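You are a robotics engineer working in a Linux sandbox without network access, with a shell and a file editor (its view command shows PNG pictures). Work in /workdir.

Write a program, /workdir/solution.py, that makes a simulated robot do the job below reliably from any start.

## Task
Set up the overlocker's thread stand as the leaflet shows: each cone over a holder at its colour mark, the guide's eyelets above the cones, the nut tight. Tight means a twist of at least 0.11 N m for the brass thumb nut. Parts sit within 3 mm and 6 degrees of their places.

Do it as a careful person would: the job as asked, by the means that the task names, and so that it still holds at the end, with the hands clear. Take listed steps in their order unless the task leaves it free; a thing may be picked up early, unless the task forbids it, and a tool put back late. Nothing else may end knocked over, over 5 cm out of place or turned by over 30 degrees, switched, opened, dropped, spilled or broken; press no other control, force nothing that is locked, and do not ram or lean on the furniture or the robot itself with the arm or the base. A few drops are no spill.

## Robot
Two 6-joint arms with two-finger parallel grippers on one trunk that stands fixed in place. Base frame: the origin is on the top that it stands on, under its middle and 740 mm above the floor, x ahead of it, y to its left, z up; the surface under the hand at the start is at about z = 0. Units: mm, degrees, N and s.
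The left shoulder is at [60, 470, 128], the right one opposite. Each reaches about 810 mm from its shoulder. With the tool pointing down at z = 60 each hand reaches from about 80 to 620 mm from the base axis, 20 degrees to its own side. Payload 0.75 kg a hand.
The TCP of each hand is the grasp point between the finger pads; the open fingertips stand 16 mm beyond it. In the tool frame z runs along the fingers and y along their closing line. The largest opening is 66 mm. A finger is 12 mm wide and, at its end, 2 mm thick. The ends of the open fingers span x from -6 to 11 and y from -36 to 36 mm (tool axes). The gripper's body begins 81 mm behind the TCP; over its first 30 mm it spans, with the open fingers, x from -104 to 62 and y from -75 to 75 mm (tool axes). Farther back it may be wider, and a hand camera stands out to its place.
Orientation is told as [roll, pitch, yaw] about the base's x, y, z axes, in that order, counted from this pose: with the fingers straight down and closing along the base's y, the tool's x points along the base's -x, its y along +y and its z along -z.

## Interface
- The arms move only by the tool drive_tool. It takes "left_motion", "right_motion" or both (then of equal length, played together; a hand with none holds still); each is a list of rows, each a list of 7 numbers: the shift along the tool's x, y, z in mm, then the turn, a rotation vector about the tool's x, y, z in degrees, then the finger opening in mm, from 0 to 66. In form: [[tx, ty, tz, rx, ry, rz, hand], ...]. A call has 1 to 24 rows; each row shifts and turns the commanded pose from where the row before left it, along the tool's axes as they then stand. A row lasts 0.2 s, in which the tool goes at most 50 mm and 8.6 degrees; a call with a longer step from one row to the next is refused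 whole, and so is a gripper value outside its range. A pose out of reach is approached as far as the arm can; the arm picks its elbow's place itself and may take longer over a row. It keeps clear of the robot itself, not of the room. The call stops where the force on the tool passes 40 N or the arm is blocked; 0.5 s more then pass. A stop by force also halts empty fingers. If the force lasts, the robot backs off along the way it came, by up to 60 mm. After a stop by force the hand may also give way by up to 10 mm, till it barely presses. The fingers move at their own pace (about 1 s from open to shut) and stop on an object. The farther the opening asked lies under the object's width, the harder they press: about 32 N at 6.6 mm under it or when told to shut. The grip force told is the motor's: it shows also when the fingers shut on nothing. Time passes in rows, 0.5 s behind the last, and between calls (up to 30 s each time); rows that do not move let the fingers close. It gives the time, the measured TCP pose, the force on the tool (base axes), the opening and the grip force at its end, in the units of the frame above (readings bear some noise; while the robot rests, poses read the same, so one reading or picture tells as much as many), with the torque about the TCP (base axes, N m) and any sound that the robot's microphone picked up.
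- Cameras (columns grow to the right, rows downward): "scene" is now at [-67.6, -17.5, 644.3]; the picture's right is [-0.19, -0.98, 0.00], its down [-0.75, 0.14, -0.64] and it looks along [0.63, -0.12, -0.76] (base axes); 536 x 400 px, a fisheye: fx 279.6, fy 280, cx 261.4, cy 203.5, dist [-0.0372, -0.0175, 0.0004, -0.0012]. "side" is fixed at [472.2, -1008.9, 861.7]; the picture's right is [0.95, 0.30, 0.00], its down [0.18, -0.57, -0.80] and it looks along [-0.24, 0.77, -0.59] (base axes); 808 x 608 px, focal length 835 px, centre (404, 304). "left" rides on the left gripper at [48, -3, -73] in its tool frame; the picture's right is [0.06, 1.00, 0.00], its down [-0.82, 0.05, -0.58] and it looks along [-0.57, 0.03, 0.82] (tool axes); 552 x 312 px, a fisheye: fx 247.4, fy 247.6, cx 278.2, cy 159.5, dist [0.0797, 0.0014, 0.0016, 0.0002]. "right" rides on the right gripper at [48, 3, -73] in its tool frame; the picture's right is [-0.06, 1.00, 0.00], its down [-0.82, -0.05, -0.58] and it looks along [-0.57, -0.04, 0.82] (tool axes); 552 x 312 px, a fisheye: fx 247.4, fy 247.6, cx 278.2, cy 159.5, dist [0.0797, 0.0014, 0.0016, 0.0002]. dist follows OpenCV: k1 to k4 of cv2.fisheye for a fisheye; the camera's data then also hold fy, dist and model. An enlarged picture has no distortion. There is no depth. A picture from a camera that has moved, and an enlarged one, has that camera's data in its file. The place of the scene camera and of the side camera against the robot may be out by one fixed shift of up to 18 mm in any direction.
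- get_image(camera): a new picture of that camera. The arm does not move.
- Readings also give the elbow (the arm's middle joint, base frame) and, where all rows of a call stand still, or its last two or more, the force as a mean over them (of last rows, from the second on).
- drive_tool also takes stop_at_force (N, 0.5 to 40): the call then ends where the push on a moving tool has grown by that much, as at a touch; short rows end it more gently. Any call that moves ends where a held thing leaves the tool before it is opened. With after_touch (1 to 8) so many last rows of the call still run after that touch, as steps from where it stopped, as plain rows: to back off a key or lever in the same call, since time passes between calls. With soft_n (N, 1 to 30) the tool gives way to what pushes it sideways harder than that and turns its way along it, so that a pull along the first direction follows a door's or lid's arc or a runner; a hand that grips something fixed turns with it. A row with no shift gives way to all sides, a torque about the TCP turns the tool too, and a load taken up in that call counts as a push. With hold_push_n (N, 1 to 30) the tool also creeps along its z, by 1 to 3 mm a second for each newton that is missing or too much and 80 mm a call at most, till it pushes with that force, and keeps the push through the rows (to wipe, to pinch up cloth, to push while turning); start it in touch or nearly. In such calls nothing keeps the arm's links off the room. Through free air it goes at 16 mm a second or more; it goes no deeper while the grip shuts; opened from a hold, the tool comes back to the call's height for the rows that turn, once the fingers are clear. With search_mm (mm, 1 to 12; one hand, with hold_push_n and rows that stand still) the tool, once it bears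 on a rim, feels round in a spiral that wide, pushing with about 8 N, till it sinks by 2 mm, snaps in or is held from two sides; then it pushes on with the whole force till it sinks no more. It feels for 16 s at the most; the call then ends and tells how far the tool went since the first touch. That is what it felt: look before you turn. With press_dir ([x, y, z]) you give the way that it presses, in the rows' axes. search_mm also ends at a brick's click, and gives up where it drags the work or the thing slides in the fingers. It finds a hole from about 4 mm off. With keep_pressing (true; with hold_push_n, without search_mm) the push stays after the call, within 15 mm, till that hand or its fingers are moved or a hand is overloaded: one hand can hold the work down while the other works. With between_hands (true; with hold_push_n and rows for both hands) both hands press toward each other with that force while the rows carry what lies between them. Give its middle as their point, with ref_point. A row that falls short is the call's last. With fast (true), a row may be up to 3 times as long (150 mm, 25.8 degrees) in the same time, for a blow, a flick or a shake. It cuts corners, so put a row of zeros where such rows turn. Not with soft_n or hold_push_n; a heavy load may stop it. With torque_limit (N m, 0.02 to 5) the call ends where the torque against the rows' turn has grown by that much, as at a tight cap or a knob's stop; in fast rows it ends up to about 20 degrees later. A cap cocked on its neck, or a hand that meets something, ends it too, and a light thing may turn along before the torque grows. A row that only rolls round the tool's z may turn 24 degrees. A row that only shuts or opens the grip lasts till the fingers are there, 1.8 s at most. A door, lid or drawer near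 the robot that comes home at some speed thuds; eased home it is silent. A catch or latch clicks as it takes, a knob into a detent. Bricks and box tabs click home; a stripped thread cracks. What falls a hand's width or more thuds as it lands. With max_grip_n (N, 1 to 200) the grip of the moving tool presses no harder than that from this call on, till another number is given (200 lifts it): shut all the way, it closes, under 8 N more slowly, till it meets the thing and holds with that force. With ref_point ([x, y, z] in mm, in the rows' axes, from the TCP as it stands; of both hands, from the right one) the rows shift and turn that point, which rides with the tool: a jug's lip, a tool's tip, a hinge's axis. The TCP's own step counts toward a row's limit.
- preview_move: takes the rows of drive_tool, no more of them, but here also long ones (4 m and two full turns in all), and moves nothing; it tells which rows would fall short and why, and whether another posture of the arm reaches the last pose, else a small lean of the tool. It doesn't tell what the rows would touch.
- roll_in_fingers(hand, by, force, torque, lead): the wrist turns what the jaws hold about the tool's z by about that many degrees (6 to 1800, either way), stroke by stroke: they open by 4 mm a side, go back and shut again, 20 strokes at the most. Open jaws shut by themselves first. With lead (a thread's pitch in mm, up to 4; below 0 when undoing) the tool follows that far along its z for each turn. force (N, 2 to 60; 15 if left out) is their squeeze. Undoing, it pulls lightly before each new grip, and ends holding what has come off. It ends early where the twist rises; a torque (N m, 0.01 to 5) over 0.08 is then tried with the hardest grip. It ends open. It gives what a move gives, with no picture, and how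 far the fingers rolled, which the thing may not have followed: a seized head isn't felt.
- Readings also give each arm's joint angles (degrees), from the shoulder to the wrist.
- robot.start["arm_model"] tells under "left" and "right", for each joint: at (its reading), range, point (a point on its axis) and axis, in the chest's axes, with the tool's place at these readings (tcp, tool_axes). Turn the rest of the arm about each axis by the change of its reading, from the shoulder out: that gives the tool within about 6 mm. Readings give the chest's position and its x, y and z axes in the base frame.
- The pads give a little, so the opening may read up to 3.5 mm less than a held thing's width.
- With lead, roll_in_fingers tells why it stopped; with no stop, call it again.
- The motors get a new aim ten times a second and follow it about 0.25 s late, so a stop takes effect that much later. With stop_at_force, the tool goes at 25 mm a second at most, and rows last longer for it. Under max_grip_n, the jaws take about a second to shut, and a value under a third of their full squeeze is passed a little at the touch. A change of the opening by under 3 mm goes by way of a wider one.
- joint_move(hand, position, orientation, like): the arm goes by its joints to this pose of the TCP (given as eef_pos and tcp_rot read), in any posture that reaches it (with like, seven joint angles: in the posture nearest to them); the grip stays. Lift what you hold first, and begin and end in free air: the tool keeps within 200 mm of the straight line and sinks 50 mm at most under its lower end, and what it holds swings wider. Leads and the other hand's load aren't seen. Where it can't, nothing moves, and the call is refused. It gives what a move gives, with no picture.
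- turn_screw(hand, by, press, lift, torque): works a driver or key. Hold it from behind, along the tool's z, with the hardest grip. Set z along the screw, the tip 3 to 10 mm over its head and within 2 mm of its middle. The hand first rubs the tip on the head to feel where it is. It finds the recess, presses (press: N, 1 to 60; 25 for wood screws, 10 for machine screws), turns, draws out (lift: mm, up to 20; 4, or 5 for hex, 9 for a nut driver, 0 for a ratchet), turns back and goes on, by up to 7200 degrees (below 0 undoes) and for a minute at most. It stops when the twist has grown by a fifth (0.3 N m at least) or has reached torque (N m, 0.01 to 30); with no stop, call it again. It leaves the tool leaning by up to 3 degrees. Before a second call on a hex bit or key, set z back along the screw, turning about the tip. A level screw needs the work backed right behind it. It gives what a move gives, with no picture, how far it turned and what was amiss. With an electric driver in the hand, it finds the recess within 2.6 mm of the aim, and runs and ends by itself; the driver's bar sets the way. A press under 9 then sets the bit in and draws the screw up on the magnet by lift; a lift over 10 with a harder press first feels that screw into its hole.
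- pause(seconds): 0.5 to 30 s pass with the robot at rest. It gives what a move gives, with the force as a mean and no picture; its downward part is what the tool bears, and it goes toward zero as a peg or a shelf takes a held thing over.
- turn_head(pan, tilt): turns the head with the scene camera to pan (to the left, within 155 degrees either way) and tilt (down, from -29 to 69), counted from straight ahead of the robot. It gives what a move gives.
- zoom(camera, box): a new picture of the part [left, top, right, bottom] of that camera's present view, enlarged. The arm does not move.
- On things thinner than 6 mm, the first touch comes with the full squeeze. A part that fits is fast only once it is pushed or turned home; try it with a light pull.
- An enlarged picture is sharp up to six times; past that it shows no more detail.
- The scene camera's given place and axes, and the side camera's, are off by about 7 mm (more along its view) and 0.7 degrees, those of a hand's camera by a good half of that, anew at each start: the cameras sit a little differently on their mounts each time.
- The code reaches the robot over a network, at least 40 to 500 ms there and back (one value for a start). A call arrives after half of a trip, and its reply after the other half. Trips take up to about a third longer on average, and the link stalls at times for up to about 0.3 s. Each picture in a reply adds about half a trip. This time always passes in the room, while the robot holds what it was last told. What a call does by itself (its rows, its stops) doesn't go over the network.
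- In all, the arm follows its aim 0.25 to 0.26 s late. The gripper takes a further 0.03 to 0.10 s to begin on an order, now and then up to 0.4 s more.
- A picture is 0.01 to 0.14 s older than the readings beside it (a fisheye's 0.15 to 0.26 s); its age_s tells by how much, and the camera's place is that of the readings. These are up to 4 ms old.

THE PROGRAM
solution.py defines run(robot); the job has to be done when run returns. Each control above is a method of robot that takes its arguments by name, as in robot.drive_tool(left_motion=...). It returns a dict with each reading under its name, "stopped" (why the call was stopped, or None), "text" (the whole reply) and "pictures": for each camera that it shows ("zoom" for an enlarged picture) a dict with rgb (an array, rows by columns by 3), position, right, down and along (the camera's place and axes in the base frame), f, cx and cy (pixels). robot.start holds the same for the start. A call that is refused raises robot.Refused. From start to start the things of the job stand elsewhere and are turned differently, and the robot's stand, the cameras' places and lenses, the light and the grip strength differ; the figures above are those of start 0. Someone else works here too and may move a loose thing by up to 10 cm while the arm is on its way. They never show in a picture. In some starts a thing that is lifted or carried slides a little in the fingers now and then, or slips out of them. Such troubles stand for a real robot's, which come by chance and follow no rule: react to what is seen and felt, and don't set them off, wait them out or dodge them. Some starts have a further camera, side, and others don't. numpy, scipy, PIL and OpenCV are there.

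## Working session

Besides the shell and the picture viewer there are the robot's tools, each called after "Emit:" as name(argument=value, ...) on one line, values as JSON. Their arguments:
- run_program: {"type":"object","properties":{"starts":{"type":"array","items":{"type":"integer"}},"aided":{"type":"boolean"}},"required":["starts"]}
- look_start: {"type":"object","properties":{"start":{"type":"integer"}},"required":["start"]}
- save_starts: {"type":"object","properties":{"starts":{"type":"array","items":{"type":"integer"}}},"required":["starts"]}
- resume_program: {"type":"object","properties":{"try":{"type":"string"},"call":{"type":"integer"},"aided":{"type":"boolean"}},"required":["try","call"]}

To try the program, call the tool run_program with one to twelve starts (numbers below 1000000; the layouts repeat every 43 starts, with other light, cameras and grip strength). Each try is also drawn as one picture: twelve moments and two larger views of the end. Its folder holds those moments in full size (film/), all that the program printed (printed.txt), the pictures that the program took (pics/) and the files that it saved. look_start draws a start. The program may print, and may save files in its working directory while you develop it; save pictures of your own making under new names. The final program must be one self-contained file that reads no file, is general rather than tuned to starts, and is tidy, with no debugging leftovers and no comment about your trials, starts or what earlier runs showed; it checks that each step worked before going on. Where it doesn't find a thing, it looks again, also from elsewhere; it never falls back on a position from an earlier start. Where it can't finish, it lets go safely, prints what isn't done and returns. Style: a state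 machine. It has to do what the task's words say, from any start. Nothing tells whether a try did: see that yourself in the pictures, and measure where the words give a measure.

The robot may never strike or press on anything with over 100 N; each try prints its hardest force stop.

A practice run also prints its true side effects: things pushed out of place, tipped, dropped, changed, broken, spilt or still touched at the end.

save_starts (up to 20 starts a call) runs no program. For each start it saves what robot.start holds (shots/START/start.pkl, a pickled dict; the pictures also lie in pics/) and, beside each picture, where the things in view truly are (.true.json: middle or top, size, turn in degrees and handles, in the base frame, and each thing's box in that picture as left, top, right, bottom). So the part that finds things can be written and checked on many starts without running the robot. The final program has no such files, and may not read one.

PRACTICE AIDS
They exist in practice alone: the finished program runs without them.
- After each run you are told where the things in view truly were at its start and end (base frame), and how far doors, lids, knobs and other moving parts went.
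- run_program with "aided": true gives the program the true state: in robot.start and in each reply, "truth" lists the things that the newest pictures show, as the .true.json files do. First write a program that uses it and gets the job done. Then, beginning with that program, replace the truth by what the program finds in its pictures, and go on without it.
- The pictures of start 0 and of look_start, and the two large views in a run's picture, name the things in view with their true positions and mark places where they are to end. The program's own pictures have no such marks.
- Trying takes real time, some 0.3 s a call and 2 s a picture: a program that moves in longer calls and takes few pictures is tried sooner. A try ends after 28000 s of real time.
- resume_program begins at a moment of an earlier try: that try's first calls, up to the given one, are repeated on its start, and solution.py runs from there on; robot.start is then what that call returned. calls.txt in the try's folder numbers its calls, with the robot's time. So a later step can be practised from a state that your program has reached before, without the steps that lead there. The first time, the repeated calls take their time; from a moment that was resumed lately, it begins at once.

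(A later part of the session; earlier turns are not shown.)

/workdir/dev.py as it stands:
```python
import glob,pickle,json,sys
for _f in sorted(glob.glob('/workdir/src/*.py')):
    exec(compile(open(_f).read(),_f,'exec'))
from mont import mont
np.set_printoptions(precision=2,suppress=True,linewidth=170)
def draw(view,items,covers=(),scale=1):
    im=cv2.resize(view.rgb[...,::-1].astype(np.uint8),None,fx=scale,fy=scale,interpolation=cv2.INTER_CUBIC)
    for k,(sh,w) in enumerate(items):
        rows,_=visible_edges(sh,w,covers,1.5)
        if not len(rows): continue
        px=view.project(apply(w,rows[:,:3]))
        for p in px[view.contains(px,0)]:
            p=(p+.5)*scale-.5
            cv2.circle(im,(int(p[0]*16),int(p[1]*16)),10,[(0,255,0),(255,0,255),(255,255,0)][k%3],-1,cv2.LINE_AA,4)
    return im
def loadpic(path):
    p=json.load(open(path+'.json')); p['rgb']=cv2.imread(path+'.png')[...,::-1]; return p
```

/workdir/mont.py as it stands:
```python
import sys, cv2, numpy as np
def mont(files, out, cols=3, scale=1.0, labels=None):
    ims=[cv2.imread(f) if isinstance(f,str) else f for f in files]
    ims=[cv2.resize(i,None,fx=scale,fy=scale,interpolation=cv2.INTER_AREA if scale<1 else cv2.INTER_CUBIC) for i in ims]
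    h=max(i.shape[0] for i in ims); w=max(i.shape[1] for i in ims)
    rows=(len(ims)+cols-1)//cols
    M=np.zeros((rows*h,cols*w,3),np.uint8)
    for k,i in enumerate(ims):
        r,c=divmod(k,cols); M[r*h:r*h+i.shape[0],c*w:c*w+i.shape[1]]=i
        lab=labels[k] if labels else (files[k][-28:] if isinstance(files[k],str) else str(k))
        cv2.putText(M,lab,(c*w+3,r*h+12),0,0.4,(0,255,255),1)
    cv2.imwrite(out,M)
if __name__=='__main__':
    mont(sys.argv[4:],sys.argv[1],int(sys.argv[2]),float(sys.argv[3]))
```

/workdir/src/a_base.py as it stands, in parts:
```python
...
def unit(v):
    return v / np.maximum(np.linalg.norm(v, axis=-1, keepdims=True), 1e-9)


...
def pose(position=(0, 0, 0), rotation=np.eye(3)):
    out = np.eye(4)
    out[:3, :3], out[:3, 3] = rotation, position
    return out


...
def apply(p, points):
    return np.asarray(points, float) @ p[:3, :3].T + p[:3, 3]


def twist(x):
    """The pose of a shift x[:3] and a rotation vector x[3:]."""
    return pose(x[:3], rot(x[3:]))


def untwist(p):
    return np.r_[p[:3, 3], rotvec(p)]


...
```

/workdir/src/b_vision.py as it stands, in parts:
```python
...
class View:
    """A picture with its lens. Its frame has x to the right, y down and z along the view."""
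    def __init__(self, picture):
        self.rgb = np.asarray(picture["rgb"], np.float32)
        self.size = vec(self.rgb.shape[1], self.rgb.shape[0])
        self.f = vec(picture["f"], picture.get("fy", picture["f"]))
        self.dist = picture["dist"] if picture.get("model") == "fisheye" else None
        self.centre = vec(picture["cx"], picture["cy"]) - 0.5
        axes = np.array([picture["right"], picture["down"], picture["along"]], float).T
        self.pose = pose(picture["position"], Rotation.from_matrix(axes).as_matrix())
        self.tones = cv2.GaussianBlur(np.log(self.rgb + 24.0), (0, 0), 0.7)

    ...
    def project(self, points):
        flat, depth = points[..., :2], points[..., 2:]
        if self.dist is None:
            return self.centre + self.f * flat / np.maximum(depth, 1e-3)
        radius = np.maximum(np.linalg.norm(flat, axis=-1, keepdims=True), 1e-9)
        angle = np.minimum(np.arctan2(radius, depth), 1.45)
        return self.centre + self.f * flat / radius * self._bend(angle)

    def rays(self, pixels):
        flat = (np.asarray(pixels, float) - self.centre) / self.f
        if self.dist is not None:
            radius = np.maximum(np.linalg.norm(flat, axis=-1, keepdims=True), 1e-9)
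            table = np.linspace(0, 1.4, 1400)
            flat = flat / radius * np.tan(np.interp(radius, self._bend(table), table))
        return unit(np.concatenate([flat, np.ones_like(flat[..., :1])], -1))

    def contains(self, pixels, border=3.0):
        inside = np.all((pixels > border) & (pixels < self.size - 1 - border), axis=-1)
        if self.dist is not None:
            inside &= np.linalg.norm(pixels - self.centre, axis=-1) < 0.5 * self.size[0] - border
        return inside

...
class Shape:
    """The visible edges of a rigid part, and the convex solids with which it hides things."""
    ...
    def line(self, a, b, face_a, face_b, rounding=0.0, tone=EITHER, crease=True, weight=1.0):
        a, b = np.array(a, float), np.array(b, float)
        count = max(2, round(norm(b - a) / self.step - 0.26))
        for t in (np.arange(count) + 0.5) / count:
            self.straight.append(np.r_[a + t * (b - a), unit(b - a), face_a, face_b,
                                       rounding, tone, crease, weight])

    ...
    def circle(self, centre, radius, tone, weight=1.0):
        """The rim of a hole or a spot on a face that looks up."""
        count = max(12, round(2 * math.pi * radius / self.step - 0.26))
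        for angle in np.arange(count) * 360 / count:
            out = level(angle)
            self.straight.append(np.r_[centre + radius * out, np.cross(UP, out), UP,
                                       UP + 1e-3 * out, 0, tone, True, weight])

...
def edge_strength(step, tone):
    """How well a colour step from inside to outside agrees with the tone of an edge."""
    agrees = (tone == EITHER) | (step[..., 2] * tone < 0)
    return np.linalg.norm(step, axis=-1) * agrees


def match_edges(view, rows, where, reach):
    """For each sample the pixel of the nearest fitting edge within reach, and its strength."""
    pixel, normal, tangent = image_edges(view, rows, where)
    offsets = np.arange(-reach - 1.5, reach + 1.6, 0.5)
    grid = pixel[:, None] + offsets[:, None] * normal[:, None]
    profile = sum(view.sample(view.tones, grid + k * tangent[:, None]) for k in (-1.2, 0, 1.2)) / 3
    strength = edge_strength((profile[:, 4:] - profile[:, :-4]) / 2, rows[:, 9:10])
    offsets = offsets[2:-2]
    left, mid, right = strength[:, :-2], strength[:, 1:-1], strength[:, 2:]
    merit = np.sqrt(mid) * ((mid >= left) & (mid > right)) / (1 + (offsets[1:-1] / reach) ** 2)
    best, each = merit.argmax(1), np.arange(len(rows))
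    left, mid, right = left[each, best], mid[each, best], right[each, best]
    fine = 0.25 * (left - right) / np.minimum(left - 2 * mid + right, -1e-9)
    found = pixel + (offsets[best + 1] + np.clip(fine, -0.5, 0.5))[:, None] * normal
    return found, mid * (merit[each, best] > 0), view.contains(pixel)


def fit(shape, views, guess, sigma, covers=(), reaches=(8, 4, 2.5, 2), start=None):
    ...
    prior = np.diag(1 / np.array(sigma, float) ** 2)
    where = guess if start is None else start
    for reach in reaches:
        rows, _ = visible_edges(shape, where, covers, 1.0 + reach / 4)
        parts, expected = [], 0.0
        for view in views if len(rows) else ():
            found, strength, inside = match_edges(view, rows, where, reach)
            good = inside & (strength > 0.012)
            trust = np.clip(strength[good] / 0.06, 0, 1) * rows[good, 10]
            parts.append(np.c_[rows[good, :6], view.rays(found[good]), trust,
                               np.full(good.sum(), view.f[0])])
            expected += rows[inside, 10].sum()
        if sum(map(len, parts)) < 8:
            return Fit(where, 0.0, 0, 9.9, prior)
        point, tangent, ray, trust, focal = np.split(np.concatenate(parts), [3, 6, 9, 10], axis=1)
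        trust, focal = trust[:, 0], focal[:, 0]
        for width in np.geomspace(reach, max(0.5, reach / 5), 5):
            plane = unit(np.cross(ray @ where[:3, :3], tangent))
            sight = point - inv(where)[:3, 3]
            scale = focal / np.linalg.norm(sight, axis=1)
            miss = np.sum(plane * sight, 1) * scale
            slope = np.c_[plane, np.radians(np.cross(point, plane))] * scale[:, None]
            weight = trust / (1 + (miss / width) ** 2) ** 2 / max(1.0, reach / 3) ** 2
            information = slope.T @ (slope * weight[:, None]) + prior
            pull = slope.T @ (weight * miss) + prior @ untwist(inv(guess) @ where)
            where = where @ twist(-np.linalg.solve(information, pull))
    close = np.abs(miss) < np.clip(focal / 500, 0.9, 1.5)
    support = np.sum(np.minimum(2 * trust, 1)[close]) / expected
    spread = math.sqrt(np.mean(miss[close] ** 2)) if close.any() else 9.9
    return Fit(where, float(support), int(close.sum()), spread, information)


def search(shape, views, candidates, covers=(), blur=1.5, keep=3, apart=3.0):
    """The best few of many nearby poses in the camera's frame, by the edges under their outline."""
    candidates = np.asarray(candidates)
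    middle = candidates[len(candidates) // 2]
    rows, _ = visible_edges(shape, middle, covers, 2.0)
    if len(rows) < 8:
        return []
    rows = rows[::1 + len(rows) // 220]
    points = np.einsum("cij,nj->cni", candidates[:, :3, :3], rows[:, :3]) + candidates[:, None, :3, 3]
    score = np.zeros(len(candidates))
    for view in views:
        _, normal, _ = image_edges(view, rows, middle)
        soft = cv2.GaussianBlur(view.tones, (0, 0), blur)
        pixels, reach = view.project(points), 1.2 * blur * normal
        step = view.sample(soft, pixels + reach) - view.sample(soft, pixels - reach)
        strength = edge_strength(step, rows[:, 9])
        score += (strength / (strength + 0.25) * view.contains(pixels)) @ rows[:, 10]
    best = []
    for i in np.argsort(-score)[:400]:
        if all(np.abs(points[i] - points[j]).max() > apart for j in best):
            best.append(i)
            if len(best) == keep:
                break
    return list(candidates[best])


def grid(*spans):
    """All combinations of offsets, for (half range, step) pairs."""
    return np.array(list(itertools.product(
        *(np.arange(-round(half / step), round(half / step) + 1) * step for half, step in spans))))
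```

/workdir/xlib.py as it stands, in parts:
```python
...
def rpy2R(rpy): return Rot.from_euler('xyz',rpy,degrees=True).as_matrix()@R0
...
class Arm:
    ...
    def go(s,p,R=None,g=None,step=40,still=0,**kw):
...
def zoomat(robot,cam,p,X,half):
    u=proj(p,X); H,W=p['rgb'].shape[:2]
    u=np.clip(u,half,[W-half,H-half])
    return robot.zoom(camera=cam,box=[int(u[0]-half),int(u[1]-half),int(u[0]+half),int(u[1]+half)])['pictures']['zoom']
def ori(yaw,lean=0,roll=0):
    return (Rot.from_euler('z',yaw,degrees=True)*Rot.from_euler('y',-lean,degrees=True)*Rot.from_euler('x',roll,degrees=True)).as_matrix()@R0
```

View /workdir/v/a.png

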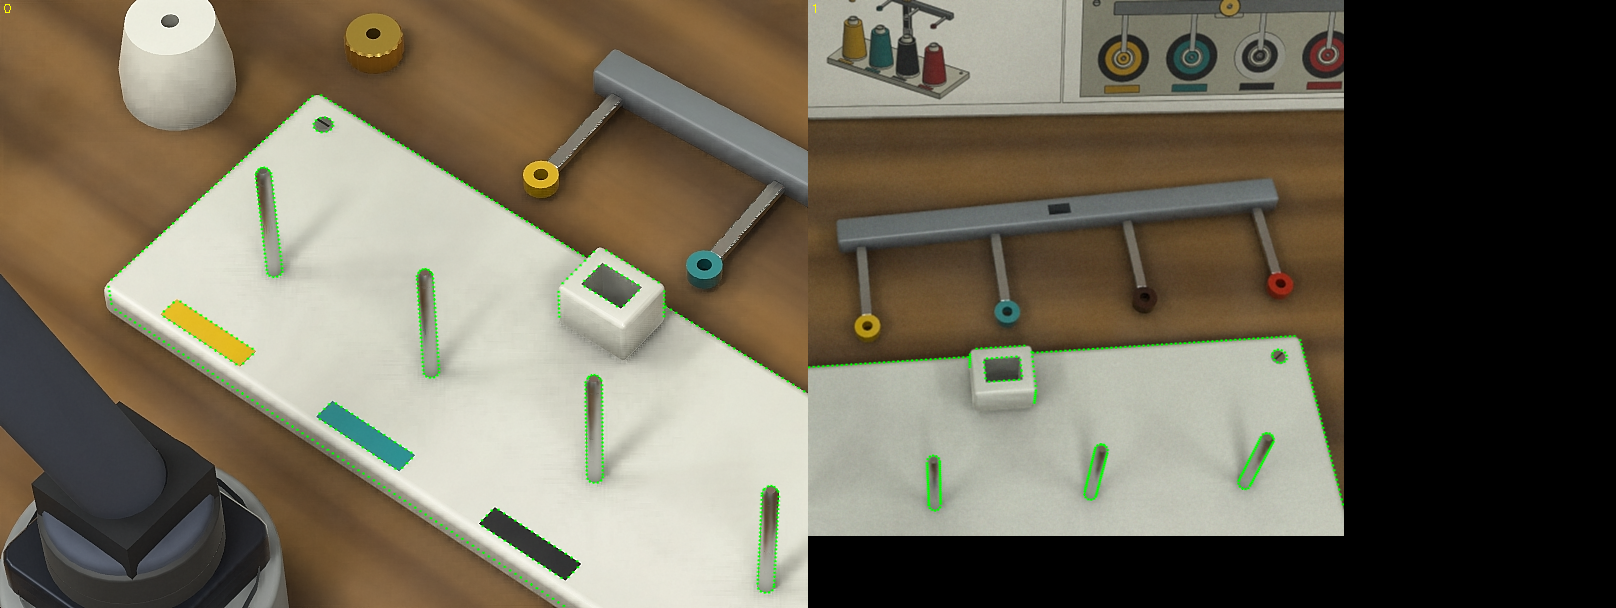

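```bash
cd /workdir; python3 - <<'E'
import re
s=open('src/b_vision.py').read()
s=s.replace("self.tones = cv2.GaussianBlur(np.log(self.rgb + 24.0), (0, 0), 0.7)","self.tones = cv2.GaussianBlur(self.rgb, (0, 0), 0.7) + 24.0")
s=s.replace("""    strength = edge_strength((profile[:, 4:] - profile[:, :-4]) / 2, rows[:, 9:10])
    offsets = offsets[2:-2]
    left, mid, right = strength[:, :-2], strength[:, 1:-1], strength[:, 2:]
    merit = np.sqrt(mid) * ((mid >= left) & (mid > right)) / (1 + (offsets[1:-1] / reach) ** 2)
""","""    height = edge_strength((profile[:, 4:] - profile[:, :-4]) / 2, rows[:, 9:10])
    strength = height[:, 1:-1] / profile[:, 3:-3].mean(2)
    offsets = offsets[2:-2]
    left, mid, right = height[:, :-2], height[:, 1:-1], height[:, 2:]
    merit = np.sqrt(strength) * ((mid >= left) & (mid > right)) / (1 + (offsets[1:-1] / reach) ** 2)
""")
s=s.replace("return found, mid * (merit[each, best] > 0), view.contains(pixel)","return found, strength[each, best] * (merit[each, best] > 0), view.contains(pixel)")
s=s.replace("soft = cv2.GaussianBlur(view.tones, (0, 0), blur)","soft = np.log(cv2.GaussianBlur(view.tones, (0, 0), blur))")
s=s.replace("""            trust = np.clip(strength[good] / 0.06, 0, 1) * rows[good, 10]
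            parts.append(np.c_[rows[good, :6], view.rays(found[good]), trust,
                               np.full(good.sum(), view.f[0])])""","""            parts.append(np.c_[rows[good, :6], view.rays(found[good]), strength[good],
                               rows[good, 10], np.full(good.sum(), view.f[0])])""")
s=s.replace("""        point, tangent, ray, trust, focal = np.split(np.concatenate(parts), [3, 6, 9, 10], axis=1)
        trust, focal = trust[:, 0], focal[:, 0]
""","""        point, tangent, ray, rest = np.split(np.concatenate(parts), [3, 6, 9], axis=1)
        strength, worth, focal = rest.T
        trust = np.minimum(strength / 0.06, 1) * worth
""")
s=s.replace("support = np.sum(np.minimum(2 * trust, 1)[close]) / expected","support = np.sum((np.minimum(strength / 0.03, 1) * worth)[close]) / expected")
open('src/b_vision.py','w').write(s)
E
cat > t3.py <<'E'
from dev import *
from xlib import rpy2R
ims=[]
for s in range(8):
    st=pickle.load(open(f'shots/{s}/start.pkl','rb'))
    for h in ('left','right'):
        v=View(st['pictures'][h]); T=pose(st[h+'_eef_pos'],rpy2R(st[h+'_tcp_rot'])); M=inv(T)@v.pose
        print(s,h,untwist(M),end=' | ')
        if s<4:
            im=np.clip(v.rgb[80:200,150:410,::-1]*2,0,255).astype(np.uint8); im=cv2.resize(im,None,fx=3,fy=3,interpolation=cv2.INTER_CUBIC)
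            for P in itertools.product((-6,6),(-33,33),(16,0)):
                u=(v.project(apply(inv(M),P))+.5-[150,80])*3; cv2.circle(im,(int(u[0]),int(u[1])),2,(0,255,0),-1)
            ims.append(im)
    print()
mont(ims,'v/a.png',2)
E
python3 t3.py
```

```text
0 left [ 48.24  -1.09 -72.99 -28.15 -26.47  83.65] | 0 right [ 47.51   3.78 -73.52 -26.95 -28.55  90.27] | 
1 left [ 47.64  -1.52 -73.4  -28.01 -26.51  83.59] | 1 right [ 47.28   3.04 -73.31 -26.84 -28.57  90.2 ] | 
2 left [ 48.11  -1.26 -73.48 -28.1  -26.46  83.6 ] | 2 right [ 47.34   3.11 -73.43 -26.99 -28.55  90.16] | 
3 left [ 47.41  -4.22 -72.99 -28.1  -26.52  83.67] | 3 right [ 47.94   2.27 -73.19 -26.86 -28.53  90.25] | 
4 left [ 46.81  -4.06 -73.01 -28.01 -26.49  83.56] | 4 right [ 47.88   2.28 -73.46 -26.74 -28.58  90.19] | 
5 left [ 47.85  -4.03 -71.42 -28.08 -26.41  83.67] | 5 right [ 48.33   3.24 -73.59 -26.81 -28.41  90.23] | 
6 left [ 46.31  -3.47 -73.4  -28.09 -26.5   83.55] | 6 right [ 47.67   2.27 -73.41 -26.86 -28.56  90.19] | 
7 left [ 47.7   -4.28 -73.17 -28.11 -26.49  83.55] | 7 right [ 48.23   2.74 -73.19 -26.92 -28.54  90.14] | 
```

View /workdir/v/a.png

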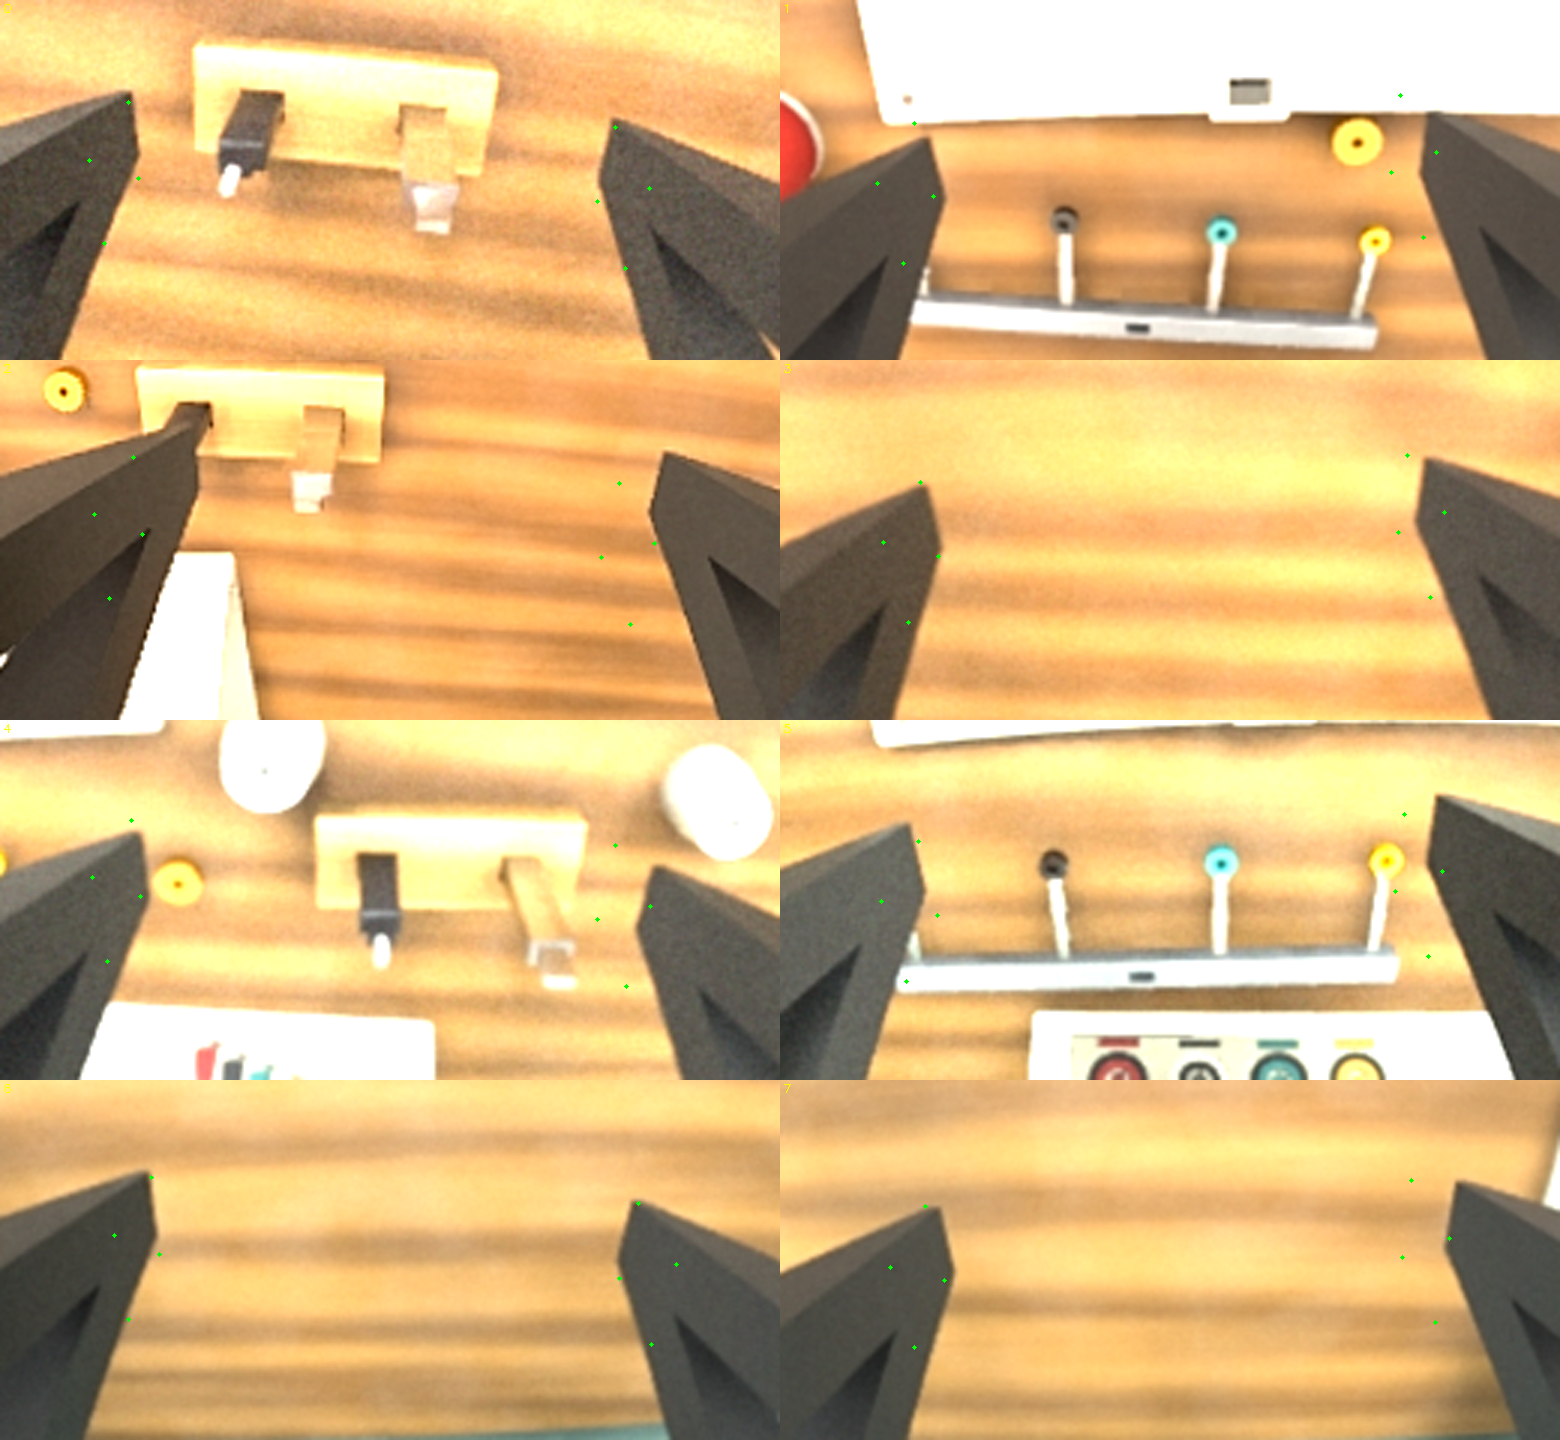

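```bash
cd /workdir; cat xlib.py - > solution.py <<'E'
def run(robot):
    log=[]
    P=robot.start['pictures']
    a=Arm(robot,'left'); b=Arm(robot,'right')
    def shot(arm,n,box):
        z=robot.zoom(camera=arm.h,box=box)['pictures']['zoom']
        log.append(dict(n=n,h=arm.h,d=arm.d,z=z))
    for arm,sg in ((a,1),(b,-1)):
        arm.go([250,sg*300,260],ori(0))
        arm.go([160,-50+sg*60,130],ori(-sg*90),still=2)
        for g in (66,46,24,12,0):
            arm.go(arm.cp,g=g,still=5); print(g,arm.d[arm.h+'_opening'],arm.d[arm.h+'_finger_force'])
            shot(arm,'fing',[160,40,400,280])
            if g in (46,12): log.append(dict(n='fraw',h=arm.h,d=arm.d,z=robot.get_image(camera=arm.h)['pictures'][arm.h]))
            if g in (66,12) and sg==1: log.append(dict(n='fside',z=zoomat(robot,'side',P['side'],arm.p+[0,0,50],100)))
        arm.go([200,sg*300,260],ori(0),g=66)
        if sg==1:
            V=[('holder',[201,169,30],[(-90,0),(-60,25),(-120,15)],65),('nut',[264,118,8],[(-90,0),(-60,25),(-120,15)],75),
               ('lower',[290,285,95],[(0,0),(-30,30),(-90,10),(40,20)],60),('upper',[290,215,90],[(0,5),(-40,25),(-90,0)],70),('rack',[290,250,20],[(0,15),(-90,10)],170)]
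        else:
            V=[('cone',[230,-327,90],[(60,0),(0,25),(90,10)],70),('cone',[259,-465,80],[(0,10)],100),('guide',[312,-94,14],[(90,0),(70,25),(0,0)],100),('eye',[265,-170,7],[(70,0),(0,0)],120),('guideall',[285,-96,7],[(0,0),(90,0)],220),('sock',[205,-50,36],[(90,0),(0,10),(45,20)],80)]
        for n,X,views,dist in V:
            for yaw,lean in views:
                R=ori(yaw,lean); p=np.array(X)-R@[8,0,dist]
                arm.go([*arm.cp[:2],max(arm.cp[2],200)]); arm.go([*p[:2],max(p[2],200)],R); arm.go(p,R,still=3); arm.st(n)
                shot(arm,n,[178,0,378,200] if n not in('guideall',) else [128,0,428,300])
        arm.go([*arm.cp[:2],260]); arm.go([250,sg*400,300],ori(0))
    pickle.dump(log,open('log.pkl','wb'))
E
```

```text
(no output)
```

Emit:
run_program(starts=[3])

```text
start 3: the program ran to its end; ended at 212 s after 152 calls; force stops 0; side effects: none; picture: runs/006_start3/film.png
truly, at the start (base frame, mm): white cone holder middle [121.0, 232.0, 20.0], turned -30.0 degrees; white cone holder middle [157.0, 352.0, 20.0], turned 176.0 degrees; white cone holder middle [201.0, 169.0, 20.0], turned -170.0 degrees; white cone holder middle [206.0, 281.0, 20.0], turned -157.0 degrees; yellow thread cone middle [259.0, -465.0, 55.0], turned 140.0 degrees; teal thread cone middle [12.0, -240.0, 55.0], turned 50.0 degrees; black thread cone middle [100.0, -329.0, 55.0], turned -101.0 degrees; red thread cone middle [230.0, -327.0, 55.0], turned -64.0 degrees; silver lower mast middle [290.0, 285.0, 59.0], turned -90.0 degrees; black upper mast middle [290.0, 215.0, 53.0], turned -90.0 degrees; grey thread guide middle [285.0, -96.0, 7.0], turned -87.0 degrees; brass thumb nut middle [264.0, 118.0, 6.0], turned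 81.0 degrees; leaflet middle [486.0, -110.0, 133.0], turned -93.0 degrees
truly, at the end (base frame, mm): white cone holder middle [121.0, 232.0, 20.0], turned -30.0 degrees; white cone holder middle [157.0, 352.0, 20.0], turned 176.0 degrees; white cone holder middle [201.0, 169.0, 20.0], turned -170.0 degrees; white cone holder middle [206.0, 281.0, 20.0], turned -157.0 degrees; yellow thread cone middle [259.0, -465.0, 55.0], turned 140.0 degrees; teal thread cone middle [12.0, -240.0, 55.0], turned 50.0 degrees; black thread cone middle [100.0, -329.0, 55.0], turned -101.0 degrees; red thread cone middle [230.0, -327.0, 55.0], turned -64.0 degrees; silver lower mast middle [290.0, 285.0, 59.0], turned -90.0 degrees; black upper mast middle [290.0, 215.0, 53.0], turned -90.0 degrees; grey thread guide middle [285.0, -96.0, 7.0], turned -87.0 degrees; brass thumb nut middle [264.0, 118.0, 6.0], turned 81.0 degrees; leaflet middle [486.0, -110.0, 133.0], turned -93.0 degrees
4 -0.1] F [ 0.3 -0.4  5.3] q [ 48.4  -1.3   0.  104.2  -0.2  76.7 -41.7] None
rack t 99.5 cmd [253.7 250.  186.3] err [ 1.2 -0.4 -0.3] rot [ 0.4 -0.1 -0.2] F [ 4.6 -5.6  5.2] q [ 57.2 -17.1   0.  117.4 -13.5  72.2  60.2] None
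rack t 105.3 cmd [290.  271.6 188.8] err [ 0.1 -0.3  5.1] rot [-0.2 -0.8  0. ] F [-0.7 -1.2  7. ] q [ 35.7 -14.4   0.  112.6   8.   75.4 -55.9] None
66 66.0 0.1
46 46.0 0.0
24 24.0 0.2
12 12.0 0.0
0 0.0 25.6
cone t 135.3 cmd [ 234.  -320.1  160. ] err [ 1.1 -1.2  5.9] rot [-0.  -0.8 -0.2] F [-0.6  1.   6.6] q [ 40.8 -23.7   0.  125.4  -0.6  77.7 -18.9] None
cone t 140.7 cmd [ 207.7 -327.   156.8] err [-0.9 -0.6  2.1] rot [ 0.4 -0.8 -0.4] F [ 1.  -2.   7.3] q [ 67.  -38.4   0.  140.2 -25.2  69.3  74.6] None
cone t 146.8 cmd [ 230.  -331.3  160.3] err [-0.8 -1.1  4.7] rot [-0.2 -1.  -0.1] F [-0.9  0.6  6.1] q [ 32.  -30.2   0.  130.8   8.1  73.5 -60. ] None
cone t 152.5 cmd [ 249.5 -465.   179.9] err [-0.2  0.2  2.6] rot [ 0.1 -0.4 -0.1] F [ 3.7 -0.8  4.6] q [  1.8 -39.7   0.  133.1  -0.2  76.3   1.9] None
guide t 158.8 cmd [312. -86. 114.] err [1.9 1.  3. ] rot [-0.3 -0.7 -0.1] F [0.9 2.2 6.8] q [ 56.9  22.2   0.   80.7  -0.8  77.1 -32.8] None
guide t 163.8 cmd [ 300.  -126.9  108. ] err [1.1 0.9 0.9] rot [-0.2 -0.9  0.2] F [-0.5  1.7  6.1] q [ 51.7   2.1   0.  114.8  10.9  39.4 -25.7] None
guide t 170.0 cmd [320. -94. 114.] err [ 2.  -0.4  3.5] rot [-0.3 -0.9  0.1] F [1.3 1.9 5.9] q [55.5 21.4  0.  81.8 -0.9 76.6 55.6] None
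eye t 175.7 cmd [ 267.7 -162.5  127. ] err [ 0.4 -0.1  3.2] rot [ 0.  -0.9 -0.2] F [1.2 1.1 6.2] q [ 56.3   4.8   0.  103.1  -0.7  71.7 -13.3] None
eye t 181.4 cmd [ 273. -170.  127.] err [ 0.8 -1.5  3. ] rot [-0.2 -0.7  0.1] F [-0.6  2.5  6.4] q [ 54.7   4.2   0.  103.9  -0.7  71.7  54.8] None
guideall t 185.6 cmd [293. -96. 227.] err [-0.5 -0.8 -2.9] rot [-0.6 -0.5 -0. ] F [ -8.1 -15.6  -7.1] q [58.4 16.4  0.  68.8 -0.7 95.1 58.3] None
guideall t 191.4 cmd [285. -88. 227.] err [ 0.5 -1.7 -1.6] rot [-0.8 -0.4 -0.4] F [-2.7 -5.3  0. ] q [ 59.7  17.1   0.   67.6  -0.8  95.8 -30.1] None
sock t 195.8 cmd [205. -42. 116.] err [ 1.1 -0.9 -1.8] rot [-0.3 -0.8  0. ] F [-0.8  0.6  5. ] q [ 71.5  20.6   0.   83.8  -0.9  75.8 -18.3] None
sock t 202.2 cmd [199.  -50.  116.2] err [2.4 2.4 1.4] rot [-0.1 -0.8 -0.1] F [0.9 2.3 6.1] q [ 76.2  17.5   0.   88.4 -11.   72.   79.5] None
sock t 207.6 cmd [191.  -64.  113.9] err [ 2.2 -1.2  0.8] rot [-0.3 -0.7  0.2] F [-1.2  2.2  5.9] q [ 77.    6.1   0.  107.1 -14.4  50.7  39.2] None
```

```bash
cd /workdir; python3 - <<'E'
import pickle,cv2
from mont import mont
L=pickle.load(open('runs/006_start3/log.pkl','rb'))
B=lambda p:p['rgb'][...,::-1].copy()
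print([(i,l['n']) for i,l in enumerate(L)])
mont([B(L[i]['z']) for i in (0,2,5,8)]+[B(L[i]['z'])[:552,130:682] for i in (1,7)],'v/a.png',3,1)
I=[i for i,l in enumerate(L) if l['n'] in('holder','nut','lower','upper','cone','guide','sock','eye')]
I=[I[k] for k in (0,1,3,4,6,7,8,10,11,13,14,17,18,20,22,23)]
mont([B(L[i]['z']) for i in I],'v/b.png',4,.7,[f"{i} {L[i]['n']}" for i in I])
E
```

```text
[(0, 'fing'), (1, 'fside'), (2, 'fing'), (3, 'fraw'), (4, 'fing'), (5, 'fing'), (6, 'fraw'), (7, 'fside'), (8, 'fing'), (9, 'holder'), (10, 'holder'), (11, 'holder'), (12, 'nut'), (13, 'nut'), (14, 'nut'), (15, 'lower'), (16, 'lower'), (17, 'lower'), (18, 'lower'), (19, 'upper'), (20, 'upper'), (21, 'upper'), (22, 'rack'), (23, 'rack'), (24, 'fing'), (25, 'fing'), (26, 'fraw'), (27, 'fing'), (28, 'fing'), (29, 'fraw'), (30, 'fing'), (31, 'cone'), (32, 'cone'), (33, 'cone'), (34, 'cone'), (35, 'guide'), (36, 'guide'), (37, 'guide'), (38, 'eye'), (39, 'eye'), (40, 'guideall'), (41, 'guideall'), (42, 'sock'), (43, 'sock'), (44, 'sock')]
```

View /workdir/v/a.png

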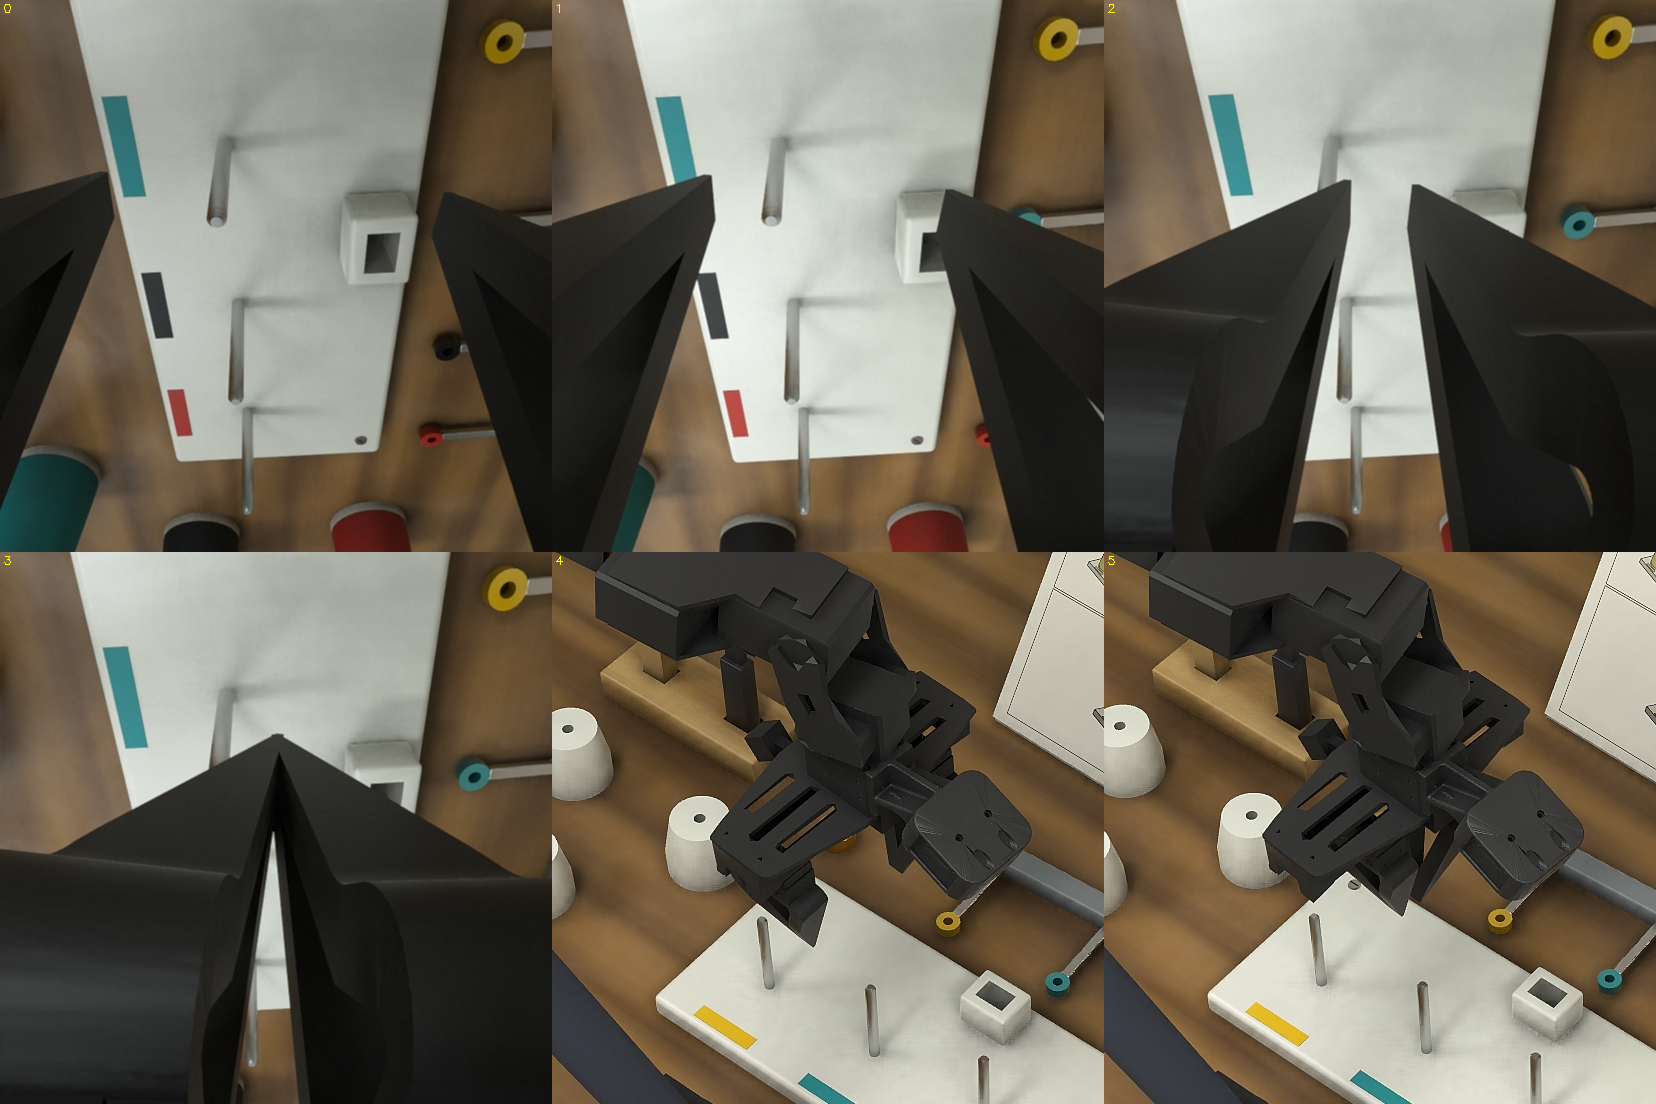

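View /workdir/v/b.png

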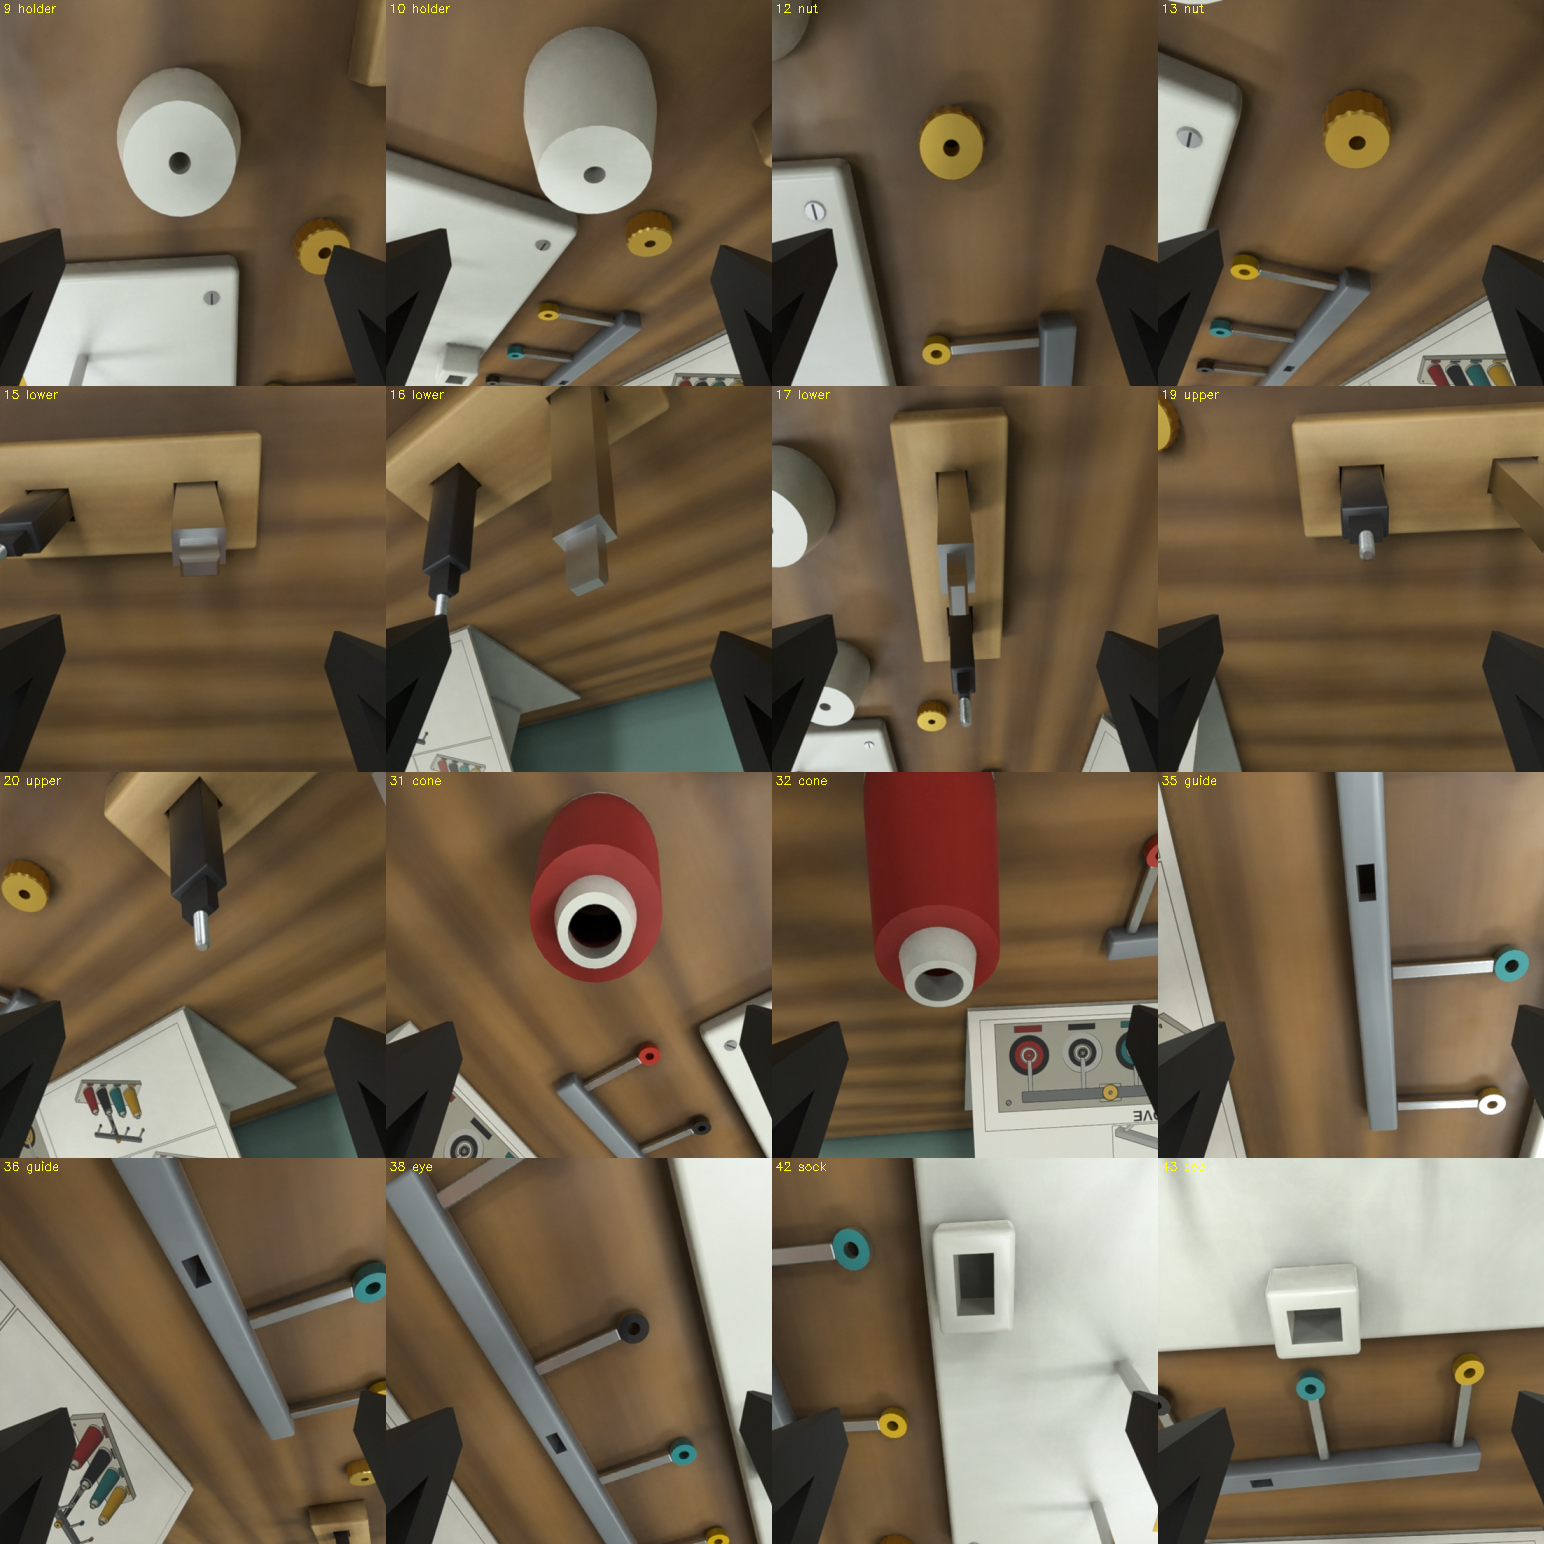

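```bash
cd /workdir; cat >> bundle.py <<'E'
from xlib import rpy2R
def mk_fing(P,g):
    s=Shape(1.5); face=unit(vec(48,0,-80))
    for sg in (1,-1):
        Y=lambda y:sg*(g/2+y)
        s.line((P['x1']-.7,Y(P['y0']),P['z1']),(P['x2']+.5,Y(P['y0']),P['z2']),face,face+1e-3*vec(0,-sg,1),0,DARK)
        s.line((P['x2'],Y(P['y2']),P['z2']-.5),(P['x3'],Y(P['y3']),-25),face,face+1e-3*vec(-1,-sg,0),0,DARK)
        s.line((P['x1'],Y(P['y1']),P['z1']-.3),(P['x4'],Y(P['y4']),-10),face,face+1e-3*vec(1,0,1),0,DARK)
    return s
MOUNT={'left':pose([48,-3,-73],Rotation.from_rotvec([-28.08,-26.49,83.6],degrees=True).as_matrix()),'right':pose([48,3,-73],Rotation.from_rotvec([-26.87,-28.54,90.2],degrees=True).as_matrix())}
E
cat > t4.py <<'E'
from bundle import *
L=pickle.load(open('runs/006_start3/log.pkl','rb'))
P=dict(x1=5,x2=-5,z1=16,z2=16,y0=0,y1=1,y2=0,x3=-8,y3=2,x4=10,y4=14)
keys=['x1','x2','z1','z2','y1','x3','y3','x4','y4','y0','y2']
# rough lines from hand-picked pixels
obs=[(0,66,-1,[(107,173),(113,216),(0,497),(0,207)]),(0,66,1,[(444,192),(433,236),(533,552),(552,222)]),
     (2,46,-1,[(159,176),(162,218),(42,552),(0,233)]),(2,46,1,[(394,190),(386,232),(466,552),(552,256)]),
     (5,12,-1,[(246,180),(246,225),(172,552),(0,289)]),(5,12,1,[(309,185),(304,228),(349,552),(552,306)])]
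def res(x):
    Q=dict(zip(keys,x[6:])); w=inv(MOUNT['left'])@twist(x[:6]); r=list(x[:6]/[2,2,2,.25,.25,.25]*.3); 
    for i,g,sg,u in obs:
        v=View(L[i]['z']); pr=lambda a,b,c:v.project(apply(w,[a,sg*(g/2+b),c]))
        r+=list(pr(Q['x1'],Q['y0'],Q['z1'])-u[0])+list(pr(Q['x2'],Q['y0'],Q['z2'])-u[1])
        for a,b,p in ((pr(Q['x2'],Q['y2'],Q['z2']),pr(Q['x3'],Q['y3'],-25),u[2]),(pr(Q['x1'],Q['y1'],Q['z1']),pr(Q['x4'],Q['y4'],-10),u[3])):
            d=unit(b-a); r.append(d[0]*(p[1]-a[1])-d[1]*(p[0]-a[0]))
    return np.r_[r,Q['y1']-1,Q['y2'],Q['y0']]
x=least_squares(res,np.r_[np.zeros(6),[P[k] for k in keys]]).x
P=dict(zip(keys,x[6:])); print(x[:6],{k:round(v,1) for k,v in P.items()})
# all starts
D=[];ims=[]
for s in range(30):
    st=pickle.load(open(f'shots/{s}/start.pkl','rb'))
    for h in ('left','right'):
        v=View(st['pictures'][h]); w=inv(MOUNT[h]); sh=mk_fing(P,66)
        c=search(sh,[v],[w@pose(d) for d in grid((8,1),(8,1),(6,2))])
        f=max((fit(sh,[v],w,[4,4,4,.4,.4,.4],reaches=(3,2),start=k) for k in c),key=lambda f:f.support)
        T=pose(st[h+'_eef_pos'],rpy2R(st[h+'_tcp_rot']))
        D.append(np.r_[untwist(MOUNT[h]@f.pose),f.support,f.spread,(inv(T)@v.pose)[:3,3]-MOUNT[h][:3,3]])
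D=np.array(D); print(D[:12]); print(D[::2].mean(0),D[1::2].mean(0),D.std(0),D.min(0),D.max(0),sep='\n')
pickle.dump(P,open('PF.pkl','wb'))
E
python3 t4.py
```

```text
[ 0.01  0.31 -0.01 -1.4  -0.   -1.33] {'x1': np.float64(6.5), 'x2': np.float64(-3.1), 'z1': np.float64(17.3), 'z2': np.float64(17.0), 'y1': np.float64(2.6), 'x3': np.float64(-19.8), 'y3': np.float64(4.7), 'x4': np.float64(9.0), 'y4': np.float64(19.3), 'y0': np.float64(0.1), 'y2': np.float64(-1.7)}
[[ 1.06 -2.23 -0.36  0.18  0.08 -0.16  0.64  0.53  0.24  1.91  0.01]
 [ 0.07  1.64 -5.29  0.34  0.02 -0.33  0.63  0.43 -0.49  0.78 -0.52]
 [ 3.9   6.03  3.83  0.13  0.04 -0.17  0.58  0.49 -0.36  1.48 -0.4 ]
 [ 1.43  2.09 -4.02 -0.29  0.01  0.18  0.61  0.49 -0.72  0.04 -0.31]
 [ 1.42  0.99 -8.08  0.17  0.08 -0.07  0.6   0.49  0.11  1.74 -0.48]
 [ 6.79  1.53 -6.34  0.01  0.1   0.08  0.6   0.45 -0.66  0.11 -0.43]
 [ 0.54  0.75  0.29  0.   -0.12  0.01  0.64  0.48 -0.59 -1.22  0.01]
 [ 2.64  4.39 -7.12  0.08  0.01 -0.04  0.57  0.49 -0.06 -0.73 -0.19]
 [ 1.54  1.9  -4.28 -0.11  0.02 -0.07  0.6   0.47 -1.19 -1.06 -0.01]
 [ 2.93 -0.35 -4.96  0.09  0.05 -0.01  0.61  0.5  -0.12 -0.72 -0.46]
 [ 2.15  3.34 -6.98 -0.32  0.02  0.46  0.57  0.49 -0.15 -1.03  1.58]
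 [ 3.78  4.24  0.07  0.19  0.01 -0.29  0.58  0.51  0.33  0.24 -0.59]]
[ 2.55  0.19 -1.31  0.02  0.02 -0.03  0.59  0.49 -0.23  0.02 -0.07]
[ 2.95 -0.26 -1.08  0.08  0.04 -0.07  0.58  0.49 -0.18 -0.15 -0.32]
[2.35 2.73 3.29 0.15 0.06 0.17 0.04 0.04 0.71 0.91 0.29]
[-2.11 -5.93 -8.73 -0.46 -0.12 -0.33  0.46  0.33 -2.12 -1.57 -0.6 ]
[8.29 6.22 4.43 0.36 0.19 0.58 0.73 0.56 1.34 1.91 1.58]
```

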